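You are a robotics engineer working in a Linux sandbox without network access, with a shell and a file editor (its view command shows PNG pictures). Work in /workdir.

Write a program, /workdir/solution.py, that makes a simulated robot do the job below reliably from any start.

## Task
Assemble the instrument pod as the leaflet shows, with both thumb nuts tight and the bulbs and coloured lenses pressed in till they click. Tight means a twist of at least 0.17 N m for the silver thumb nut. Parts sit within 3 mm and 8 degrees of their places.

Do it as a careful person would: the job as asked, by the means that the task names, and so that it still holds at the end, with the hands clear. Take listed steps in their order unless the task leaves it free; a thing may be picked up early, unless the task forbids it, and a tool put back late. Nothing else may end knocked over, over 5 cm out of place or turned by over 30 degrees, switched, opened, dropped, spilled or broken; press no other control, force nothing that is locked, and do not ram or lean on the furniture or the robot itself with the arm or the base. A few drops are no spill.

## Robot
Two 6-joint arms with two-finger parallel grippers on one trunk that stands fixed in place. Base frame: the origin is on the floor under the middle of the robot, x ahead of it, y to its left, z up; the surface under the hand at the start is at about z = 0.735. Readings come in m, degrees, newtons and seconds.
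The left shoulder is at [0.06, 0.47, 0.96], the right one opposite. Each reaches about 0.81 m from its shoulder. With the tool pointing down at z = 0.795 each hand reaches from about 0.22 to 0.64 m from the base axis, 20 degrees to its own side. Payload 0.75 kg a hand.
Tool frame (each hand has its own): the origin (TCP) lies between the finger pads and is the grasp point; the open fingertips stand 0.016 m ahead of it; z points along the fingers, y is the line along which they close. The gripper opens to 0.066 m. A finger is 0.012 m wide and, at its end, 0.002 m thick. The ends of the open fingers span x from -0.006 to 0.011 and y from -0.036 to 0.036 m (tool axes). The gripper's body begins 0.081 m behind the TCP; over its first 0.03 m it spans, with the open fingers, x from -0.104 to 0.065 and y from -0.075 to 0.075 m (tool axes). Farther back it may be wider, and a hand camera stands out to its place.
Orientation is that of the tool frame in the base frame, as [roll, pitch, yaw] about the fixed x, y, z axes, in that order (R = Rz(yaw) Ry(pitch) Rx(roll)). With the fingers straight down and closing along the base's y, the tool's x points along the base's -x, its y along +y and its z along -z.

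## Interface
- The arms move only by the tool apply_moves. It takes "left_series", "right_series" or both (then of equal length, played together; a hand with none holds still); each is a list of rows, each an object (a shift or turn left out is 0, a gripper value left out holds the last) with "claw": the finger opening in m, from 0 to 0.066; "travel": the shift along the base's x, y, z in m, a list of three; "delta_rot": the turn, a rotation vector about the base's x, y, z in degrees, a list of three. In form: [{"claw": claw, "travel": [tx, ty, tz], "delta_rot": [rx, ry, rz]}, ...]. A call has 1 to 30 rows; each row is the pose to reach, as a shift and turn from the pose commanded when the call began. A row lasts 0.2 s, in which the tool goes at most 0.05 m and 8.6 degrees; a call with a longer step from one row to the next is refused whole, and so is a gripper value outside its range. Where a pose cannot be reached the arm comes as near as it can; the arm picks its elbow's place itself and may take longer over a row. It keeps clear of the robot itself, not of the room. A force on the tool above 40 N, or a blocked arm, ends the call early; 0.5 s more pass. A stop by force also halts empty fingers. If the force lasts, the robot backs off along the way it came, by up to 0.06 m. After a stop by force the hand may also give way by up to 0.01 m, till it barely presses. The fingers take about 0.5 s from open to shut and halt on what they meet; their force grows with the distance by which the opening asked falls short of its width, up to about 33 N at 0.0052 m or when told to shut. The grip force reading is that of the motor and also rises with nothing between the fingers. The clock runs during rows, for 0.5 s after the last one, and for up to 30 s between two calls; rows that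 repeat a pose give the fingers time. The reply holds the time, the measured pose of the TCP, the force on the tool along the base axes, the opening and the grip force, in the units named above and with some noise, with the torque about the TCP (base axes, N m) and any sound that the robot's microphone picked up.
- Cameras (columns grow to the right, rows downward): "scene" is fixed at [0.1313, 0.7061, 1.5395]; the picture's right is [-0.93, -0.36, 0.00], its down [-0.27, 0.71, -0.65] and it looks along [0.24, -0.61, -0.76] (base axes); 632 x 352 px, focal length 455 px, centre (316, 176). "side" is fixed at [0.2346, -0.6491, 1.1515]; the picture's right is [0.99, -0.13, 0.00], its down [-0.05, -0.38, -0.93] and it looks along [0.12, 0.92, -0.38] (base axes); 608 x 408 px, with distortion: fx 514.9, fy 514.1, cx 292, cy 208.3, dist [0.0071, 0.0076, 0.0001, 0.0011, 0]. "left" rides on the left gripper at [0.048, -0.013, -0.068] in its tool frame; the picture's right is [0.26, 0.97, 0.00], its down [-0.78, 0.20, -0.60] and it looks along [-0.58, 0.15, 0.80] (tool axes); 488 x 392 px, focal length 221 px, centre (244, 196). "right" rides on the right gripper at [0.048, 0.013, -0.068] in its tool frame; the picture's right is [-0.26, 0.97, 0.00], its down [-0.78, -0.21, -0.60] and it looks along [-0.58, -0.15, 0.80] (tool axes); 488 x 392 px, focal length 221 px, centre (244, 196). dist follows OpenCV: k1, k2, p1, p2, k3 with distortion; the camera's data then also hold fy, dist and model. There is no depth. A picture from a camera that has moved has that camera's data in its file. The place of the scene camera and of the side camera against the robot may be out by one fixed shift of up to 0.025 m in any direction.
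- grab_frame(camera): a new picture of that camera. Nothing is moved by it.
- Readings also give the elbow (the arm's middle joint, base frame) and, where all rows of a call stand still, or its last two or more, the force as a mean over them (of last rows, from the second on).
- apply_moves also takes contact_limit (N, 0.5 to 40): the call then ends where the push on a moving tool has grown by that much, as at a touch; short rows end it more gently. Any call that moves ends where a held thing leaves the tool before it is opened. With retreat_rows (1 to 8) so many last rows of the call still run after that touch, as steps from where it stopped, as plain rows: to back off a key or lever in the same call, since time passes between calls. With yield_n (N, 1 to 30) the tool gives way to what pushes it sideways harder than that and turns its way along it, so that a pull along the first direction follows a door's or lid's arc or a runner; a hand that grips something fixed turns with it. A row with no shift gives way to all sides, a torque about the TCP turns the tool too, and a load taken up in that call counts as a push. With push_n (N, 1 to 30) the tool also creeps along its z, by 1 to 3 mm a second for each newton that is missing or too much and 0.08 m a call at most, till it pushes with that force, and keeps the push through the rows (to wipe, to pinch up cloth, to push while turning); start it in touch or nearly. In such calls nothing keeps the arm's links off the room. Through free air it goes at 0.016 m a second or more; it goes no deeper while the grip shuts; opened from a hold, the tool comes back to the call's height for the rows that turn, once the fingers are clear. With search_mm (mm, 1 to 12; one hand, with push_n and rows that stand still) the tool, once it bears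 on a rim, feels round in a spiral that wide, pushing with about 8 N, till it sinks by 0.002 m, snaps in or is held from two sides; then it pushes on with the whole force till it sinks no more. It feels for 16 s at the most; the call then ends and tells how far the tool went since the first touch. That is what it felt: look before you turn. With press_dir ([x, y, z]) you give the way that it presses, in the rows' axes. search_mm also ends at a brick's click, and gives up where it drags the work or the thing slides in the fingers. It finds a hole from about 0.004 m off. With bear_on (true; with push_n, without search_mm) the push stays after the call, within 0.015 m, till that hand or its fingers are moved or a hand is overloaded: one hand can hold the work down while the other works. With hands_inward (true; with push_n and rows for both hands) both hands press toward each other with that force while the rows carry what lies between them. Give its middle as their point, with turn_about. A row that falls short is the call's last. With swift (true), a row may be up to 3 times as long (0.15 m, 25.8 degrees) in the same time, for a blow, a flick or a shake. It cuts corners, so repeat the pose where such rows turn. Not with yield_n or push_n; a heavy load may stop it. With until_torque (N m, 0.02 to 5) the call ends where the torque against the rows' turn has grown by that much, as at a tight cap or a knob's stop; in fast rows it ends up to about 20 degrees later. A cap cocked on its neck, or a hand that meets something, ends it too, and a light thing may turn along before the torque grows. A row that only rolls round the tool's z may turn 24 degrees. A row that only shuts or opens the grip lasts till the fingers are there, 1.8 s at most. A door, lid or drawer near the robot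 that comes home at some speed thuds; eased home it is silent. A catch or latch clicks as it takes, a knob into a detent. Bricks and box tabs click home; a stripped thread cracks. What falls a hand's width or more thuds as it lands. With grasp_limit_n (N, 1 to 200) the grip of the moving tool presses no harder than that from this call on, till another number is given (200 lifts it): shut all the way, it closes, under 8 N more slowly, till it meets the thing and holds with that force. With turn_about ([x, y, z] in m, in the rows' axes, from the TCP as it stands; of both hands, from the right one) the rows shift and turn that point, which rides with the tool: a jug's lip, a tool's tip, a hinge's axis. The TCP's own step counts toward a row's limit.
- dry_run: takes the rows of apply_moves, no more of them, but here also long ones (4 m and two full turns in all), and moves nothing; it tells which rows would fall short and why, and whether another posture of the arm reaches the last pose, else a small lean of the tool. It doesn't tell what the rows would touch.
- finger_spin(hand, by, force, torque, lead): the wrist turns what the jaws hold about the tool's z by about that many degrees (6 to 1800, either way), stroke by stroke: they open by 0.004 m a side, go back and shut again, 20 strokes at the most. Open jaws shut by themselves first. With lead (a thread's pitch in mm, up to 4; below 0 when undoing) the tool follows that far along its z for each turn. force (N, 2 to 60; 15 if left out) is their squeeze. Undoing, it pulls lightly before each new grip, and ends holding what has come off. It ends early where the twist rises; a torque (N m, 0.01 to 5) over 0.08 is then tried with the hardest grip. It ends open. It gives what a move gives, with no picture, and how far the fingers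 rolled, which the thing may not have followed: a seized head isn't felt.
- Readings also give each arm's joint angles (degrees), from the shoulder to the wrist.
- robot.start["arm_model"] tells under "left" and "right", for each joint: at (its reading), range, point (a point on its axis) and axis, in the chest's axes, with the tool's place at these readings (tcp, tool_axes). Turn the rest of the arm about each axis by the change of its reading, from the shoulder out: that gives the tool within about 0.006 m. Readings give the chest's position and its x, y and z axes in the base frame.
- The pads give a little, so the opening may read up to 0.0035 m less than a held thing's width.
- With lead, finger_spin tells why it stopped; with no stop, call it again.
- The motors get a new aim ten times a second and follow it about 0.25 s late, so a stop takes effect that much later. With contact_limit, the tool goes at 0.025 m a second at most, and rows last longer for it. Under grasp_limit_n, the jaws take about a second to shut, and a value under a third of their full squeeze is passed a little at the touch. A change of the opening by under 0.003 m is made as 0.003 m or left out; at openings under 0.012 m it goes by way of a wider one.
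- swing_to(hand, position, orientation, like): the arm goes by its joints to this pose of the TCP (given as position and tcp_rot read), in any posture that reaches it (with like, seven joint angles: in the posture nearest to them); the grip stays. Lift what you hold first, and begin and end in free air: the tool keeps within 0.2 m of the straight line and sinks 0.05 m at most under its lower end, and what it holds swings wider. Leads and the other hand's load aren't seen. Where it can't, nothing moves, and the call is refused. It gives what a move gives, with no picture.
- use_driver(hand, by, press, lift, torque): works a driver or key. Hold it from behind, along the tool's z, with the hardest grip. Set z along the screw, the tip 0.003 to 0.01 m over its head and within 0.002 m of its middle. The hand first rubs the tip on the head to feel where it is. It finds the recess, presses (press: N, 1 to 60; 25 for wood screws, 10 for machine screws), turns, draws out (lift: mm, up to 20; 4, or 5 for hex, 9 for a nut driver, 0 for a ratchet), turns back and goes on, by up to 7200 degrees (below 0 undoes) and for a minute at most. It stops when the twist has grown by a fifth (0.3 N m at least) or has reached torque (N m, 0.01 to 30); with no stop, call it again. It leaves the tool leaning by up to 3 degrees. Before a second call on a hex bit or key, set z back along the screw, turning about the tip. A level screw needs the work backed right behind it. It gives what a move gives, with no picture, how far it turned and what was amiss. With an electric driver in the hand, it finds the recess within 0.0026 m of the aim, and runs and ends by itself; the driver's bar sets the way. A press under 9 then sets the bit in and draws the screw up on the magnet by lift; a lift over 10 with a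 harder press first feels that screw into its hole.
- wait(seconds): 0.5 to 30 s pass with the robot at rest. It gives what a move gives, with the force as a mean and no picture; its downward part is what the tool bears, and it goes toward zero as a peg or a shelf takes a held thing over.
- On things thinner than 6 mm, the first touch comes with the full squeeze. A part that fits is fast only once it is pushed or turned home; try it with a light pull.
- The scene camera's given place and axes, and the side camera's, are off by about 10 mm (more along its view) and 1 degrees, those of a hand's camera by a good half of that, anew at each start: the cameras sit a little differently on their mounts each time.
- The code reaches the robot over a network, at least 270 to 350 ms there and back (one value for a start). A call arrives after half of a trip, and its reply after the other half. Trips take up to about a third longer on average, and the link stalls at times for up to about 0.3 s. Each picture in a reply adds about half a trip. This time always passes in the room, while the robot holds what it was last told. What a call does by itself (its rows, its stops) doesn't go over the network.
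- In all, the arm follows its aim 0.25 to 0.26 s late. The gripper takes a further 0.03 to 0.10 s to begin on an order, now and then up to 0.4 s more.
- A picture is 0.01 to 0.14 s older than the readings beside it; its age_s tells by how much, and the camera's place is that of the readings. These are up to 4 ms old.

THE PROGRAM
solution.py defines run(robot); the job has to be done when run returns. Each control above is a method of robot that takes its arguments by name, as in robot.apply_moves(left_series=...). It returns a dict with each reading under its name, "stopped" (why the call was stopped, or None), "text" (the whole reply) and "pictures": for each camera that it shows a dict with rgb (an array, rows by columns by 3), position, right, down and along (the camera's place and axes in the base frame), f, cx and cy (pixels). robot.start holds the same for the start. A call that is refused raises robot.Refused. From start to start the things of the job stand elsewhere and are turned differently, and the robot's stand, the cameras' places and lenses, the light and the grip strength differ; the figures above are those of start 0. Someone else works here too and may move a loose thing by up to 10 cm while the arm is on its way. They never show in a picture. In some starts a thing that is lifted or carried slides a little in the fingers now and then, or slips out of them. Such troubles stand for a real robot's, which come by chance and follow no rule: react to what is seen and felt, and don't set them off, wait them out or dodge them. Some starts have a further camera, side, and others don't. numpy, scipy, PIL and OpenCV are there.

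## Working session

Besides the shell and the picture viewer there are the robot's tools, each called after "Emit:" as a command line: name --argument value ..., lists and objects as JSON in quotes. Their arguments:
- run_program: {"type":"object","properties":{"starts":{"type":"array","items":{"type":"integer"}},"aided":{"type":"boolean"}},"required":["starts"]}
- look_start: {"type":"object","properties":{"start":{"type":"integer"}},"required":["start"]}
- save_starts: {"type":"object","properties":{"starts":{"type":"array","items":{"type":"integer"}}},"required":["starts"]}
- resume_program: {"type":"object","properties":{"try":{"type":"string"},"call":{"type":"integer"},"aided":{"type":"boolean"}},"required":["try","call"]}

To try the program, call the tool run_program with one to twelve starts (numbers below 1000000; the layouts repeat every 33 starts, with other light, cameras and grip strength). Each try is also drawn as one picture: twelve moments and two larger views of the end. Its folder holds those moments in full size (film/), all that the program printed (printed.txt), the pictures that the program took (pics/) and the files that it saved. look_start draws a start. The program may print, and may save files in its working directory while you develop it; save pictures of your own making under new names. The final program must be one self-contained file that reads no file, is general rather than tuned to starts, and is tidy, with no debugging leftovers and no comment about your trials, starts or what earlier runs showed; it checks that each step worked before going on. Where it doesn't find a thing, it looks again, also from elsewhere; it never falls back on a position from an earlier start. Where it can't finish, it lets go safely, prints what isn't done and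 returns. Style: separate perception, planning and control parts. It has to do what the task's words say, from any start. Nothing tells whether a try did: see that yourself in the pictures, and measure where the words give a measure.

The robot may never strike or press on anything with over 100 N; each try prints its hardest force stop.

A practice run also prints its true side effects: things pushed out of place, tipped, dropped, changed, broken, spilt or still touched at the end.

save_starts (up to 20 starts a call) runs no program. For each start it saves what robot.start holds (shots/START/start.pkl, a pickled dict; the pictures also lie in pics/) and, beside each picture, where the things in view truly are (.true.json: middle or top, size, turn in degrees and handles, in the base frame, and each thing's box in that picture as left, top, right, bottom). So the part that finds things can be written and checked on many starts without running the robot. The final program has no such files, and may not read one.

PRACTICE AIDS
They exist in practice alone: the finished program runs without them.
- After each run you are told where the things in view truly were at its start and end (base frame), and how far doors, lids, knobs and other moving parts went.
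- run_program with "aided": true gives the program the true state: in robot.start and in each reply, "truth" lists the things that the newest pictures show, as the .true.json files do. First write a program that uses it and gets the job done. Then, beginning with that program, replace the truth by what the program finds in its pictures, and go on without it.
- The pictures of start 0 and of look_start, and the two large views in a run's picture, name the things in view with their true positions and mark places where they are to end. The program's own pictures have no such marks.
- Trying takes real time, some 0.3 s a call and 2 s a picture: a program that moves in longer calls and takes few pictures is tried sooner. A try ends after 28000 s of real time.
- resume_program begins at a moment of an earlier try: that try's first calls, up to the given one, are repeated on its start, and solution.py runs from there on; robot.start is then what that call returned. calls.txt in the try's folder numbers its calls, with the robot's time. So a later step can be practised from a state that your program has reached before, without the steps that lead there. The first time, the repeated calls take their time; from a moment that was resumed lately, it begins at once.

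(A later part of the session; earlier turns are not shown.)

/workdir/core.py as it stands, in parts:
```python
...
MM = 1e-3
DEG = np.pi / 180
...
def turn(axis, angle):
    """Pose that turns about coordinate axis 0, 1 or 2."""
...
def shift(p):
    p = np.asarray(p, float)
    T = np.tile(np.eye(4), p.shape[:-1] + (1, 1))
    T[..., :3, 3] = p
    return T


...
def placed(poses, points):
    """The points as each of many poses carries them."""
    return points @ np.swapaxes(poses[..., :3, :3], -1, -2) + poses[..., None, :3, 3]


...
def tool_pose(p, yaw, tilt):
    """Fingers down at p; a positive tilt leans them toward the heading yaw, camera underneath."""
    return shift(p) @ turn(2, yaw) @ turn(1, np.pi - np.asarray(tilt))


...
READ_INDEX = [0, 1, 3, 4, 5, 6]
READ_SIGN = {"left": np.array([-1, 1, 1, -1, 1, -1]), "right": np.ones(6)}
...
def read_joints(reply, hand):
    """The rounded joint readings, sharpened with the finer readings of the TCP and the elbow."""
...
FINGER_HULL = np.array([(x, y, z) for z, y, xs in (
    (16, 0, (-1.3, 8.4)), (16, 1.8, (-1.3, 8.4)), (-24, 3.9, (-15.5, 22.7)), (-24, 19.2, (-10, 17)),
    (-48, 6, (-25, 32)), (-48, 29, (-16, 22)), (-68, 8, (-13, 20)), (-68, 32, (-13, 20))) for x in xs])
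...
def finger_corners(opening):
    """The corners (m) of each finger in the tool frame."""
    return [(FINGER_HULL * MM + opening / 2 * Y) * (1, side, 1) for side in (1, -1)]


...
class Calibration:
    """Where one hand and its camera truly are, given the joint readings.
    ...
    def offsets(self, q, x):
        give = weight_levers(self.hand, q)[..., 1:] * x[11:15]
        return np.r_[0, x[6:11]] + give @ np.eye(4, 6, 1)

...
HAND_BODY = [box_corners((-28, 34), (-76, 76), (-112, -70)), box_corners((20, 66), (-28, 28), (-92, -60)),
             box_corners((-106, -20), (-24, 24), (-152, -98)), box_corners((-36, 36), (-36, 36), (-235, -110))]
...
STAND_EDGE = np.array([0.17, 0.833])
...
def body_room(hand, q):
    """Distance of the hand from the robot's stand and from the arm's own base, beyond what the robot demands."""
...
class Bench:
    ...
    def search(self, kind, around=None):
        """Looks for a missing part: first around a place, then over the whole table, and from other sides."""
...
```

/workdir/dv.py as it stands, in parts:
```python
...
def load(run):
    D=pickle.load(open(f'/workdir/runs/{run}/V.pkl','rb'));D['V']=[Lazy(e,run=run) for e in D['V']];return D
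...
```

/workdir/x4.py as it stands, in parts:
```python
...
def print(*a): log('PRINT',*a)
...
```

```bash
cd /workdir && cat dv.py sv.py m5.py; cat runs/020_start24/printed.txt | head; ls runs/020_start24 runs/020_start24/film
```

```text
from core import *
import pickle,glob
from PIL import Image
np.set_printoptions(precision=2,suppress=True,linewidth=190)
U6=np.repeat([MM,DEG],3)
class Lazy(dict):
    def __missing__(e,k):
        if k!='v': raise KeyError(k)
        rgb=cv2.imdecode(e['rgb'],1).astype(np.float32)/.8 if e['rgb'].ndim<3 else e['rgb'].astype(np.float32)
        h=e['hidden'];h=np.unpackbits(h).reshape(rgb.shape[:2])>0 if h is not None and h.ndim==1 else h
        e['v']=View(rgb,221.3,np.array([243.5,195.5]),e['pose'],h);return e['v']
def load(run):
    D=pickle.load(open(f'/workdir/runs/{run}/V.pkl','rb'));D['V']=[Lazy(e,run=run) for e in D['V']];return D
def crop(v,p,r,size=240,marks=(),text=''):
    "crop of radius r (m) round the point p"
    u=v.project(p);k=size/2/(r*v.focal/np.linalg.norm(v.eye-p));M=np.array([[k,0,size/2-k*u[0]],[0,k,size/2-k*u[1]]])
    o=cv2.warpAffine(np.clip(v.rgb,0,255).astype(np.uint8),M,(size,size),flags=cv2.INTER_CUBIC)
    for pts,col in marks:
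        for w in v.project(pts).reshape(-1,2): cv2.circle(o,tuple(np.round(np.clip(M@np.r_[w,1],-999,9999)).astype(int)),1 if k>3.5 else 0,col,-1)
    if text: cv2.putText(o,text,(3,14),0,.45,(255,255,0))
    return o
def sheet(tiles,cols,out='/workdir/v/a.png'):
    tiles=list(tiles);tiles+=[tiles[0]*0]*(-len(tiles)%cols)
    Image.fromarray(np.vstack([np.hstack(tiles[i:i+cols]) for i in range(0,len(tiles),cols)])).save(out)
def overlay(v,P,sc=1,col=(255,0,255)):
    o=cv2.resize(np.clip(v.rgb,0,255).astype(np.uint8),None,fx=sc,fy=sc,interpolation=cv2.INTER_CUBIC if sc>1 else cv2.INTER_AREA)
    for u in v.project(P[View.sees(View(v.rgb,v.focal,v.centre,v.pose),P)]): 
        u=np.round((u+.5)*sc-.5).astype(int);o[u[1],u[0]]=col;o[u[1],min(u[0]+1,o.shape[1]-1)]=col
    return o
"sv.py run first last [radius mm | 0 = whole] [cols]: the views between two call numbers"
from dv import *
import sys,os
D=load(sys.argv[1]);a,b=int(sys.argv[2]),int(sys.argv[3]);r=float(sys.argv[4]) if len(sys.argv)>4 else 22;cols=int(sys.argv[5]) if len(sys.argv)>5 else (6 if r else 3);T=[]
for e in D['V']:
    if a<=e['call']<=b:
        if r:
            p=carry(e['tool'],[.003,0,.014]) if e['held'] or not e['marks'] else e['marks'][0].mean(0) if len(e['marks'][0]) else carry(e['tool'],[.003,0,.014])
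            T.append(crop(e["v"],p,r*MM,int(os.environ.get("PX",240)),[(m,c) for m,c in zip(e['marks'],[(255,0,255),(0,255,255),(255,255,0)]*9)],str(e['call'])))
        else:
            o=overlay(e['v'],np.vstack(e['marks']+[np.zeros((0,3))]),1 if cols<4 else .7);cv2.putText(o,'%d %s'%(e['call'],e['by']),(3,14),0,.45,(255,255,0));T.append(o)
sheet(T,cols)
from dv import *
import time,truth,sys
t0=time.time()
def scene_of(s,flip=0):
    th=truth.things(s)
    b=[t for t in th if 'board' in t['name']][0];W=inv(level([*b['centre'][:2],.745],(b['yaw']+90)*DEG)@shift([-.02,0,0]))
    cals=[]
    for h in SIDE:
        c=Calibration(h,np.eye(4),W);cals.append(c)
    sc=Scene()
    for t in th:
        n=t['name'];K=BULB if 'bulb' in n else NUT if 'nut' in n else FASCIA if 'fascia' in n else GAUGES[0] if 'speed' in n else GAUGES[1] if 'fuel' in n else LENSES[n.split()[0]] if 'lens' in n else None
        if not K: continue
        yaw=t['yaw']*DEG+yaw_of(W)+(90*DEG if K.keyed else 180*DEG if 'lens' in n else 0)+flip*np.pi*(not K.keyed and 80<t['tilt']<100)
        sc.parts.append(Part(K,level(carry(W,t['centre']),yaw)@turn(1,t['tilt']*DEG*(not K.keyed))@shift(-K.middle)))
    for p in sc.parts:
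        if not p.kind.keyed: p.pose=settled(p.kind,p.pose[None],sc.floor_for(p))[0]
    return sc,cals
def seats(): return [(s.kind,s.pose) for s in SEATS]
def tl(T): return np.arccos(np.clip(-T[2,2],-1,1))/DEG*np.sign(-T[2,0]+1e-6)
if __name__=='__main__':
  for s in map(int,sys.argv[1:]):
    sc,cals=scene_of(s%100,s//100);out=[];t0=time.time()
    for K,seat in seats():
        p=[p for p in sc.parts if p.kind is K and p.seat is None][0];o=K.name[:4]+':';worst=0
        for leg in range(4):
            try: tr=plan_transfer(cals,K,p.pose,seat,obstacles_for(sc,p),(0,0))
            except Failed: o+='FAIL%s'%(p.middle/MM).round();worst=99;break
            A=tr.start@tr.grip.approach;r=np.arcsin(abs(A[2,1]))/DEG
            o+='LR'[tr.hand]+'%.0f%s/%.0f%s(%.1f)'%(tl(A),'r%.0f'%r if r>7 else '',tl(tr.goal@tr.grip.tool),'*%.1f'%tr.grip.taking if tr.grip.taking else '',tr.cost);p.pose=tr.goal;worst=max(worst,tr.cost+5*(tr.grip.taking>0 or r>7))
            if tr.final: break
        p.seat=seat;p.pose=seat
        if worst>4.5: out.append(o)
    print(s,'%.0fs'%(time.time()-t0),*out,flush=True)
runs/020_start24:
V.pkl
calls.txt
film
film.png
log.txt
pics
printed.txt
solution.py

runs/020_start24/film:
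00_0s.png
01_16s.png
02_29s.png
03_46s.png
04_64s.png
05_107s.png
06_134s.png
07_151s.png
08_179s.png
09_213s.png
10_236s.png
11_268s.png
```

```bash
cd /workdir && cat > a.py <<'E'
from dv import *
D=load('020_start24');C=D['calls']
x,rb,nm=D['cal'][0];c=Calibration('left',nm,rb);c.x=x
print('offsets deg',c.offsets(np.zeros(6),x)/DEG)
for i in range(54,70):
    k,kw,r=C[i]
    if k=='grab_frame': continue
    q=read_joints(r,'left')
    like=np.array(kw['like'])[READ_INDEX]*READ_SIGN['left'] if 'like' in kw else None
    print(i+1,k,kw.get('hand'),'like',like,'pos',kw.get('position') and np.round(kw['position'],3),'| q',q/DEG,r['left_position'],r['left_tcp_rot'],'room %.1f'%(body_room('left',q)/MM),'cmdroom',like is not None and kw['hand']=='left' and '%.1f'%(body_room('left',like*DEG)/MM),r['left_ft_force'],r['left_gripper_width'])
E
python3 a.py; cat runs/020_start24/calls.txt | sed -n 54,62p | cut -c1-250
```

```text
offsets deg [ 0.   -0.03 -0.26 -2.83 -0.27  2.49]
56 swing_to right like [-41.64  -1.61 111.66  25.96  58.94  46.36] pos [ 0.39 -0.28  0.98] | q [ -6.82 -22.48 113.68  -0.02  88.1   -6.91] [0.3009, 0.4411, 1.054] [-179.9, 0.8, -179.9] room 83.5 cmdroom False [0.0, -0.7, -1.2] 0.066
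57 swing_to right like [ -6.85 -22.91 114.    -0.12  88.08  -7.39] pos [ 0.3  -0.44  1.05] | q [ -6.82 -22.48 113.68  -0.02  88.1   -6.91] [0.3009, 0.4411, 1.054] [-179.9, 0.8, -179.9] room 83.5 cmdroom False [0.7, 0.7, 0.0] 0.066
58 apply_moves None like None pos None | q [-65.85  23.71 103.57   1.14  63.34 -10.6 ] [0.2174, 0.1274, 0.8328] [177.1, -10.2, 124.4] room 7.6 cmdroom False [-0.4, 6.1, 3.1] 0.0658
59 swing_to left like [-67.16  24.1  102.54   0.9   62.66 -11.1 ] pos [0.21 0.12 0.83] | q [-65.91  23.93 103.35   1.17  63.24 -10.69] [0.2177, 0.1261, 0.8321] [177.1, -10.1, 124.4] room 7.5 cmdroom 2.2 [0.6, -1.6, 0.1] 0.066
60 swing_to left like [-67.16  24.1  103.38   0.9   62.66 -11.1 ] pos [0.21 0.12 0.83] | q [-65.92  23.93 103.36   1.16  63.25 -10.69] [0.2176, 0.1262, 0.8321] [177.1, -10.1, 124.4] room 7.4 cmdroom -0.5 [1.2, -1.4, 0.3] 0.066
61 swing_to left like [-67.16  24.1  103.38   0.9   62.66 -11.1 ] pos [0.21 0.12 0.83] | q [-65.91  23.93 103.35   1.17  63.24 -10.69] [0.2177, 0.1261, 0.8321] [177.1, -10.1, 124.4] room 7.5 cmdroom -0.5 [1.2, -1.0, -0.1] 0.066
62 swing_to left like [-67.16  24.1  103.38   0.9   62.66 -11.1 ] pos [0.21 0.12 0.83] | q [-65.92  23.93 103.36   1.16  63.25 -10.69] [0.2176, 0.1262, 0.8321] [177.1, -10.1, 124.4] room 7.4 cmdroom -0.5 [0.9, -1.2, 0.1] 0.066
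63 swing_to left like [-67.16  24.1  103.38   0.9   62.66 -11.1 ] pos [0.21 0.12 0.83] | q [-65.91  23.86 103.44   1.15  63.17 -10.68] [0.2176, 0.1262, 0.8321] [177.1, -10.1, 124.4] room 7.5 cmdroom -0.5 [0.5, 0.2, -0.8] 0.066
64 swing_to left like [-67.16  24.1  102.54   0.9   62.66 -11.1 ] pos [0.21 0.12 0.83] | q [-65.9   23.86 103.44   1.14  63.17 -10.78] [0.2176, 0.1262, 0.8321] [177.1, -10.1, 124.5] room 7.5 cmdroom 2.2 [-0.2, -1.3, -0.3] 0.066
65 swing_to left like [-67.16  24.1  102.54   0.9   62.66 -11.1 ] pos [0.21 0.12 0.83] | q [-65.9   23.85 103.44   1.14  63.18 -10.78] [0.2176, 0.1262, 0.8322] [177.1, -10.1, 124.5] room 7.5 cmdroom 2.2 [-0.5, -1.1, -0.6] 0.066
66 swing_to left like [-67.16  24.1  102.54   0.9   62.66 -11.1 ] pos [0.21 0.12 0.83] | q [-65.9   23.85 103.44   1.14  63.18 -10.78] [0.2176, 0.1262, 0.8322] [177.1, -10.1, 124.5] room 7.5 cmdroom 2.2 [0.9, -0.3, -0.5] 0.066
67 swing_to left like [-32.05  14.51 108.71   2.97  55.75  -3.05] pos [0.39 0.27 0.87] | q [-32.11  16.15 108.6    2.86  55.92  -3.21] [0.3905, 0.2724, 0.861] [177.6, -0.6, 149.5] room 164.7 cmdroom 170.6 [5.7, -3.8, -1.2] 0.066
69 swing_to left like [-47.24  11.25 118.98  30.15  45.28 -91.87] pos [0.37 0.24 0.86] | q [-47.05  12.74 118.82  30.08  45.53 -91.72] [0.3654, 0.2467, 0.8554] [179.5, 22.1, -156.2] room 111.5 cmdroom 116.2 [5.0, -4.3, -1.2] 0.066
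54 68.7 s swing_to
55 68.9 s grab_frame
56 100.8 s swing_to
57 102.5 s swing_to
58 107.2 s apply_moves
59 112.6 s swing_to
60 117.8 s swing_to
61 122.1 s swing_to
62 126.3 s swing_to
```

View /workdir/runs/020_start24/film/06_134s.png

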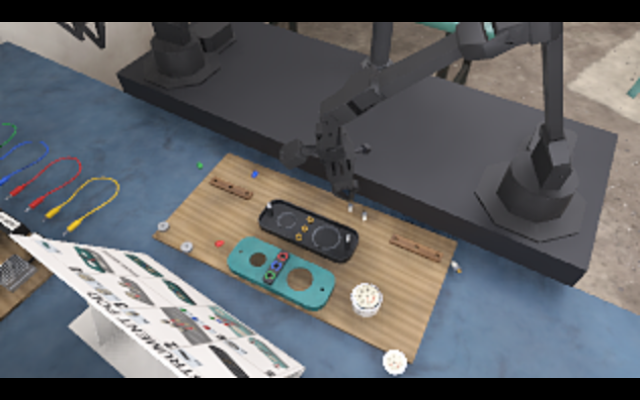

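```bash
cd /workdir && cat x7.py; ls runs/019*; head -60 runs/019_start*/log.txt | cut -c1-200
```

```text
def run(robot):
    link=Link(robot);arm=Arm(link,'left');out=[]
    Arm(link,'right').park()
    arm.jump(inverse('left',tool_pose([.3,.2,.9],0,0)));A=arm.aim
    for op in (.018,.066):
      arm.grip(op)
      for yaw in (-135,-90,-60,-30,0,30,60,90):
        for pitch,roll in ((0,0),(-20,0),(20,0),(-40,0),(40,0),(0,25),(0,-25)):
            R=tool_pose([0,0,0],yaw*DEG,pitch*DEG)@turn(0,roll*DEG);rows=[]
            for p in ((.3,.2,.9),(.3,.2,.757),(.13,.2,.757)):
                s=gap(A,shift(p)@R);rows.append({"claw":op,"travel":s[:3].tolist(),"delta_rot":(s[3:]/DEG).tolist()})
            try: t=robot.dry_run(left_series=rows)['text']
            except robot.Refused as e: t='REF '+str(e)
            out.append((op,yaw,pitch,roll,t));log(op,yaw,pitch,roll,t[:400].replace('\n',' | '))
    pickle.dump(out,open('out.pkl','wb'))
calls.txt
film
film.png
log.txt
out.pkl
pics
printed.txt
solution.py
[0 0s] 0.018 -135 0 0 left hand would fall short: row 3 (row 3: the arm would meet the robot's body; short by 0.115 m and 0.0 degrees; no clear posture reaches the last pose from here)
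[0 0s] 0.018 -135 -20 0 left hand would fall short: row 3 (row 3: the arm would meet the robot's body; short by 0.166 m and 0.0 degrees; no clear posture reaches the last pose from here)
[0 0s] 0.018 -135 20 0 left hand would fall short: row 3 (row 3: the arm would meet the robot's body; short by 0.097 m and 0.0 degrees; no clear posture reaches the last pose from here)
[0 0s] 0.018 -135 -40 0 left hand would fall short: row 2, 3 (row 2: the arm would meet the robot's body; short by 0.063 m and 0.0 degrees; no clear posture reaches the last pose from here)
[0 0s] 0.018 -135 40 0 left hand would fall short: row 3 (row 3: the arm would meet the robot's body; short by 0.077 m and 0.0 degrees; no clear posture reaches the last pose from here)
[0 0s] 0.018 -135 0 25 left hand would fall short: row 3 (row 3: the arm would meet the robot's body; short by 0.075 m and 0.0 degrees; no clear posture reaches the last pose from here)
[0 0s] 0.018 -135 0 -25 left hand would fall short: row 2, 3 (row 2: the arm can't take that pose from this posture; short by 0.02 m and 0.0 degrees; no clear posture reaches the last pose from here)
[0 0s] 0.018 -90 0 0 left hand would fall short: row 3 (row 3: the arm would meet the robot's body; short by 0.122 m and 0.0 degrees; no clear posture reaches the last pose from here)
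[0 0s] 0.018 -90 -20 0 left hand would fall short: row 3 (row 3: the arm would meet the robot's body; short by 0.122 m and 0.0 degrees; no clear posture reaches the last pose from here)
[0 0s] 0.018 -90 20 0 left hand would fall short: row 3 (row 3: the arm would meet the robot's body; short by 0.122 m and 0.0 degrees; no clear posture reaches the last pose from here)
[0 0s] 0.018 -90 -40 0 left hand would fall short: row 3 (row 3: the arm would meet the robot's body; short by 0.121 m and 0.0 degrees; no clear posture reaches the last pose from here)
[0 0s] 0.018 -90 40 0 left hand would fall short: row 3 (row 3: the arm would meet the robot's body; short by 0.121 m and 0.0 degrees; no clear posture reaches the last pose from here)
[0 0s] 0.018 -90 0 25 left hand would fall short: row 3 (row 3: the arm would meet the robot's body; short by 0.062 m and 0.0 degrees; no clear posture reaches the last pose from here)
[0 0s] 0.018 -90 0 -25 left hand would fall short: row 3 (row 3: the arm would meet the robot's body; short by 0.158 m and 0.0 degrees; no clear posture reaches the last pose from here)
[0 0s] 0.018 -60 0 0 left hand would fall short: row 3 (row 3: the arm would meet the robot's body; short by 0.12 m and 0.0 degrees; no clear posture reaches the last pose from here)
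[0 0s] 0.018 -60 -20 0 left hand would fall short: row 3 (row 3: the arm would meet the robot's body; short by 0.108 m and 0.0 degrees; no clear posture reaches the last pose from here)
[0 0s] 0.018 -60 20 0 left hand would fall short: row 3 (row 3: the arm would meet the robot's body; short by 0.135 m and 0.0 degrees; no clear posture reaches the last pose from here)
[0 0s] 0.018 -60 -40 0 left hand would fall short: row 3 (row 3: the arm would meet the robot's body; short by 0.096 m and 0.0 degrees; no clear posture reaches the last pose from here)
[0 0s] 0.018 -60 40 0 left hand would fall short: row 3 (row 3: the arm would meet the robot's body; short by 0.151 m and 0.0 degrees; no clear posture reaches the last pose from here)
[0 0s] 0.018 -60 0 25 left hand would fall short: row 3 (row 3: the arm would meet the robot's body; short by 0.074 m and 0.0 degrees; no clear posture reaches the last pose from here)
[0 0s] 0.018 -60 0 -25 left hand would fall short: row 3 (row 3: the arm would meet the robot's body; short by 0.151 m and 0.0 degrees; no clear posture reaches the last pose from here)
[0 0s] 0.018 -30 0 0 left hand would fall short: row 3 (row 3: the arm would meet the robot's body; short by 0.108 m and 0.0 degrees; no clear posture reaches the last pose from here)
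[0 0s] 0.018 -30 -20 0 left hand would fall short: row 3 (row 3: the arm would meet the robot's body; short by 0.077 m and 0.0 degrees; no clear posture reaches the last pose from here)
[0 0s] 0.018 -30 20 0 left hand would fall short: row 3 (row 3: the arm would meet the robot's body; short by 0.133 m and 0.0 degrees; no clear posture reaches the last pose from here)
[0 0s] 0.018 -30 -40 0 left hand would fall short: row 3 (row 3: the arm would meet the robot's body; short by 0.064 m and 0.0 degrees; no clear posture reaches the last pose from here)
[0 0s] 0.018 -30 40 0 left hand would fall short: row 3 (row 3: the arm would meet the robot's body; short by 0.151 m and 0.0 degrees; no clear posture reaches the last pose from here)
[0 0s] 0.018 -30 0 25 left hand would fall short: row 3 (row 3: the arm would meet the robot's body; short by 0.092 m and 0.0 degrees; no clear posture reaches the last pose from here)
[0 0s] 0.018 -30 0 -25 left hand would fall short: row 3 (row 3: the arm would meet the robot's body; short by 0.128 m and 0.0 degrees; no clear posture reaches the last pose from here)
[0 0s] 0.018 0 0 0 left hand would fall short: row 3 (row 3: the arm would meet the robot's body; short by 0.112 m and 0.0 degrees; no clear posture reaches the last pose from here)
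[0 0s] 0.018 0 -20 0 left hand would fall short: row 3 (row 3: the arm would meet the robot's body; short by 0.058 m and 0.0 degrees; no clear posture reaches the last pose from here)
[0 0s] 0.018 0 20 0 left hand would fall short: row 3 (row 3: the arm would meet the robot's body; short by 0.138 m and 0.0 degrees; no clear posture reaches the last pose from here)
[0 0s] 0.018 0 -40 0 left hand would fall short: row 3 (row 3: the arm would meet the robot's body; short by 0.055 m and 0.0 degrees; no clear posture reaches the last pose from here)
[0 0s] 0.018 0 40 0 left hand would fall short: row 3 (row 3: the arm would meet the robot's body; short by 0.162 m and 0.0 degrees; no clear posture reaches the last pose from here)
[0 0s] 0.018 0 0 25 left hand would fall short: row 3 (row 3: the arm would meet the robot's body; short by 0.112 m and 0.0 degrees; no clear posture reaches the last pose from here)
[0 0s] 0.018 0 0 -25 left hand would fall short: row 3 (row 3: the arm would meet the robot's body; short by 0.114 m and 0.0 degrees; no clear posture reaches the last pose from here)
[0 0s] 0.018 30 0 0 left hand would fall short: row 3 (row 3: the arm would meet the robot's body; short by 0.1 m and 0.0 degrees; no clear posture reaches the last pose from here)
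[0 0s] 0.018 30 -20 0 left hand would fall short: row 3 (row 3: the arm would meet the robot's body; short by 0.077 m and 0.0 degrees; no clear posture reaches the last pose from here)
[0 0s] 0.018 30 20 0 left hand would fall short: row 3 (row 3: the arm would meet the robot's body; short by 0.125 m and 0.0 degrees; no clear posture reaches the last pose from here)
[0 0s] 0.018 30 -40 0 left hand would fall short: row 3 (row 3: the arm would meet the robot's body; short by 0.064 m and 0.0 degrees; no clear posture reaches the last pose from here)
[0 0s] 0.018 30 40 0 left hand would fall short: row 3 (row 3: the arm would meet the robot's body; short by 0.15 m and 0.0 degrees; no clear posture reaches the last pose from here)
[0 0s] 0.018 30 0 25 left hand would fall short: row 3 (row 3: the arm would meet the robot's body; short by 0.117 m and 0.0 degrees; no clear posture reaches the last pose from here)
[0 0s] 0.018 30 0 -25 left hand would fall short: row 3 (row 3: the arm would meet the robot's body; short by 0.082 m and 0.0 degrees; no clear posture reaches the last pose from here)
[0 0s] 0.018 60 0 0 left hand would fall short: row 3 (row 3: the arm would meet the robot's body; short by 0.122 m and 0.0 degrees; no clear posture reaches the last pose from here)
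[0 0s] 0.018 60 -20 0 left hand would fall short: row 3 (row 3: the arm would meet the robot's body; short by 0.108 m and 0.0 degrees; no clear posture reaches the last pose from here)
[0 0s] 0.018 60 20 0 left hand would fall short: row 3 (row 3: the arm would meet the robot's body; short by 0.135 m and 0.0 degrees; no clear posture reaches the last pose from here)
[0 0s] 0.018 60 -40 0 left hand would fall short: row 3 (row 3: the arm would meet the robot's body; short by 0.097 m and 0.0 degrees; no clear posture reaches the last pose from here)
[0 0s] 0.018 60 40 0 left hand would fall short: row 3 (row 3: the arm would meet the robot's body; short by 0.15 m and 0.0 degrees; no clear posture reaches the last pose from here)
[0 0s] 0.018 60 0 25 left hand would fall short: row 2, 3 (row 2: joint 6 at its end (1 is at the shoulder); short by 0.025 m and 0.0 degrees; no clear posture reaches the last pose from here)
[0 0s] 0.018 60 0 -25 left hand would fall short: row 3 (row 3: the arm would meet the robot's body; short by 0.074 m and 0.0 degrees; no clear posture reaches the last pose from here)
[0 0s] 0.018 90 0 0 left hand would fall short: row 3 (row 3: the arm would meet the robot's body; short by 0.122 m and 0.0 degrees; no clear posture reaches the last pose from here)
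[0 0s] 0.018 90 -20 0 left hand would fall short: row 3 (row 3: the arm would meet the robot's body; short by 0.122 m and 0.0 degrees; no clear posture reaches the last pose from here)
[0 0s] 0.018 90 20 0 left hand would fall short: row 3 (row 3: the arm would meet the robot's body; short by 0.122 m and 0.0 degrees; no clear posture reaches the last pose from here)
[0 0s] 0.018 90 -40 0 left hand would fall short: row 3 (row 3: the arm would meet the robot's body; short by 0.121 m and 0.0 degrees; no clear posture reaches the last pose from here)
[0 0s] 0.018 90 40 0 left hand would fall short: row 3 (row 3: the arm would meet the robot's body; short by 0.121 m and 0.0 degrees; no clear posture reaches the last pose from here)
[0 0s] 0.018 90 0 25 left hand would fall short: row 2, 3 (row 2: joint 6 at its end (1 is at the shoulder); short by 0.107 m and 0.0 degrees; no clear posture reaches the last pose from here)
[0 0s] 0.018 90 0 -25 left hand would fall short: row 3 (row 3: the arm would meet the robot's body; short by 0.062 m and 0.0 degrees; no clear posture reaches the last pose from here)
[0 0s] 0.066 -135 0 0 left hand would fall short: row 3 (row 3: the arm would meet the robot's body; short by 0.115 m and 0.0 degrees; no clear posture reaches the last pose from here)
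[0 0s] 0.066 -135 -20 0 left hand would fall short: row 3 (row 3: the arm would meet the robot's body; short by 0.166 m and 0.0 degrees; no clear posture reaches the last pose from here)
[0 0s] 0.066 -135 20 0 left hand would fall short: row 3 (row 3: the arm would meet the robot's body; short by 0.097 m and 0.0 degrees; no clear posture reaches the last pose from here)
[0 0s] 0.066 -135 -40 0 left hand would fall short: row 2, 3 (row 2: the arm would meet the robot's body; short by 0.063 m and 0.0 degrees; no clear posture reaches the last pose from here)
```

```bash
cd /workdir && cat > a.py <<'E'
from dv import *
import re
out=pickle.load(open(glob.glob('runs/019_start*/out.pkl')[0],'rb'))
N=turn(2, np.linspace(0, 90, 19) * DEG)[:, :2, 0].T
def parts(T,op):
    d=[((placed(T, c)[..., ::2] - STAND_EDGE) @ N).min(-2).max(-1) for c in (*finger_corners(op), *HAND_BODY)]
    return np.array([min(d[:2]),*d[2:]])/MM
R=[]
for op,yaw,pitch,roll,t in out:
    m=re.search(r"row 3 \(row 3: the arm would meet the robot's body; short by ([\d.]+) m",t)
    if not m or 'row 2' in t: continue
    T=shift([.13+float(m[1]),.2,.757])@tool_pose([0,0,0],yaw*DEG,pitch*DEG)@turn(0,roll*DEG)
    R.append((op,yaw,pitch,roll,*parts(T,op)))
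R=np.array(R)
for k in range(5):
    s=R[R[:,4:].argmin(1)==k]
    for op in(.018,.066):
        v=s[s[:,0]==op][:,4+k];print(k,op,np.sort(v).round(0).astype(int))
T=shift([0.2174, 0.1274, 0.8328]);T[:3,:3]=Rotation.from_euler('xyz',[177.1, -10.2, 124.4],degrees=True).as_matrix()
print(parts(T,.066),parts(T,.035))
print(FINGER_HULL)
E
python3 a.py
```

```text
0 0.018 [-2  5  5]
0 0.066 [-2  3  3  6  6 10 10]
1 0.018 [-13 -12  -7  -5  -4  -3  -3  -3  -1   0   0   0   0   1   1   2   2   2   2   5   5   5   5   6   6   6   6   6   6]
1 0.066 [-13 -12  -7  -5  -4  -3  -3  -3  -1   0   0   1   1   1   2   2   5   5   5   5   6   6   6   6   6   6   6]
2 0.018 [-15 -12 -11 -10  -5  -5  -3  -3  -3  -2  -1   1   1   5   6   6   8]
2 0.066 [-12 -10  -9  -8  -5  -5  -3  -2  -1   1   1   5   6   6   8]
3 0.018 [5 9]
3 0.066 [ 9 14]
4 0.018 [9]
4 0.066 [9]
[  4.9   59.99  63.13 101.56 107.74] [ 16.87  59.99  63.13 101.56 107.74]
[[ -1.3   0.   16. ]
 [  8.4   0.   16. ]
 [ -1.3   1.8  16. ]
 [  8.4   1.8  16. ]
 [-15.5   3.9 -24. ]
 [ 22.7   3.9 -24. ]
 [-10.   19.2 -24. ]
 [ 17.   19.2 -24. ]
 [-25.    6.  -48. ]
 [ 32.    6.  -48. ]
 [-16.   29.  -48. ]
 [ 22.   29.  -48. ]
 [-13.    8.  -68. ]
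 [ 20.    8.  -68. ]
 [-13.   32.  -68. ]
 [ 20.   32.  -68. ]]
```

```bash
cd /workdir && grep -v -E "push|settle|  pod |held " runs/020_start24/log.txt | cut -c1-200 | sed -n 70,100p; python3 - <<'E'
from dv import *
D=load('020_start24')
for n,p,y,t in D['things']:
    if 'fuel' in n: print(n,p/MM,y/DEG,t)
E
PX=300 python3 sv.py 020_start24 98 125 45 4
```

```text
[109 213s] PRINT Trying again: the fuel gauge has moved
[109 213s] SEAT fuel gauge (0, -53, 4)
[116 224s]   inspect fuel gauge left [179 272 12] 0.56/t89 0.56/t90 0.55/t90 0.55/t90 0.54/t90 views 3
[117 226s] PICK fuel gauge left final 45/-45 roll-3 cost 1.8 open 52/52
[120 231s]   pick share 0.26 [1.7 -0.7 -0.0 0.2 0.2 -0.4]
[121 234s]   FAILED in fit the fuel gauge has moved
[121 234s] PRINT Trying again: the fuel gauge has moved
[121 234s] SEAT fuel gauge (0, -53, 4)
[128 245s]   inspect fuel gauge left [177 271 16] 0.57/t89 0.56/t89 0.55/t90 0.55/t89 0.54/t89 views 3
[129 250s] PICK fuel gauge left relay -44/45 roll-5 cost 2.3 open 52/52
[136 260s]   pick share 0.31 [-0.3 -1.8 -0.0 -0.0 0.1 -4.0]
[137 263s]   FAILED in fit the fuel gauge has moved
[137 263s] GAVE UP 4 the fuel gauge has moved
[139 267s] END cpu 82 wall 508 mem 228 fitted 1
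fuel gauge [180.35 269.98  12.  ] 173.0 {'name': 'fuel gauge', 'centre': [0.474, 0.365, 0.757], 'size': [0.039, 0.042, 0.035], 'yaw': 176.0, 'tilt': 22, 'foot_top_z': [0.733, 0.782]}
```

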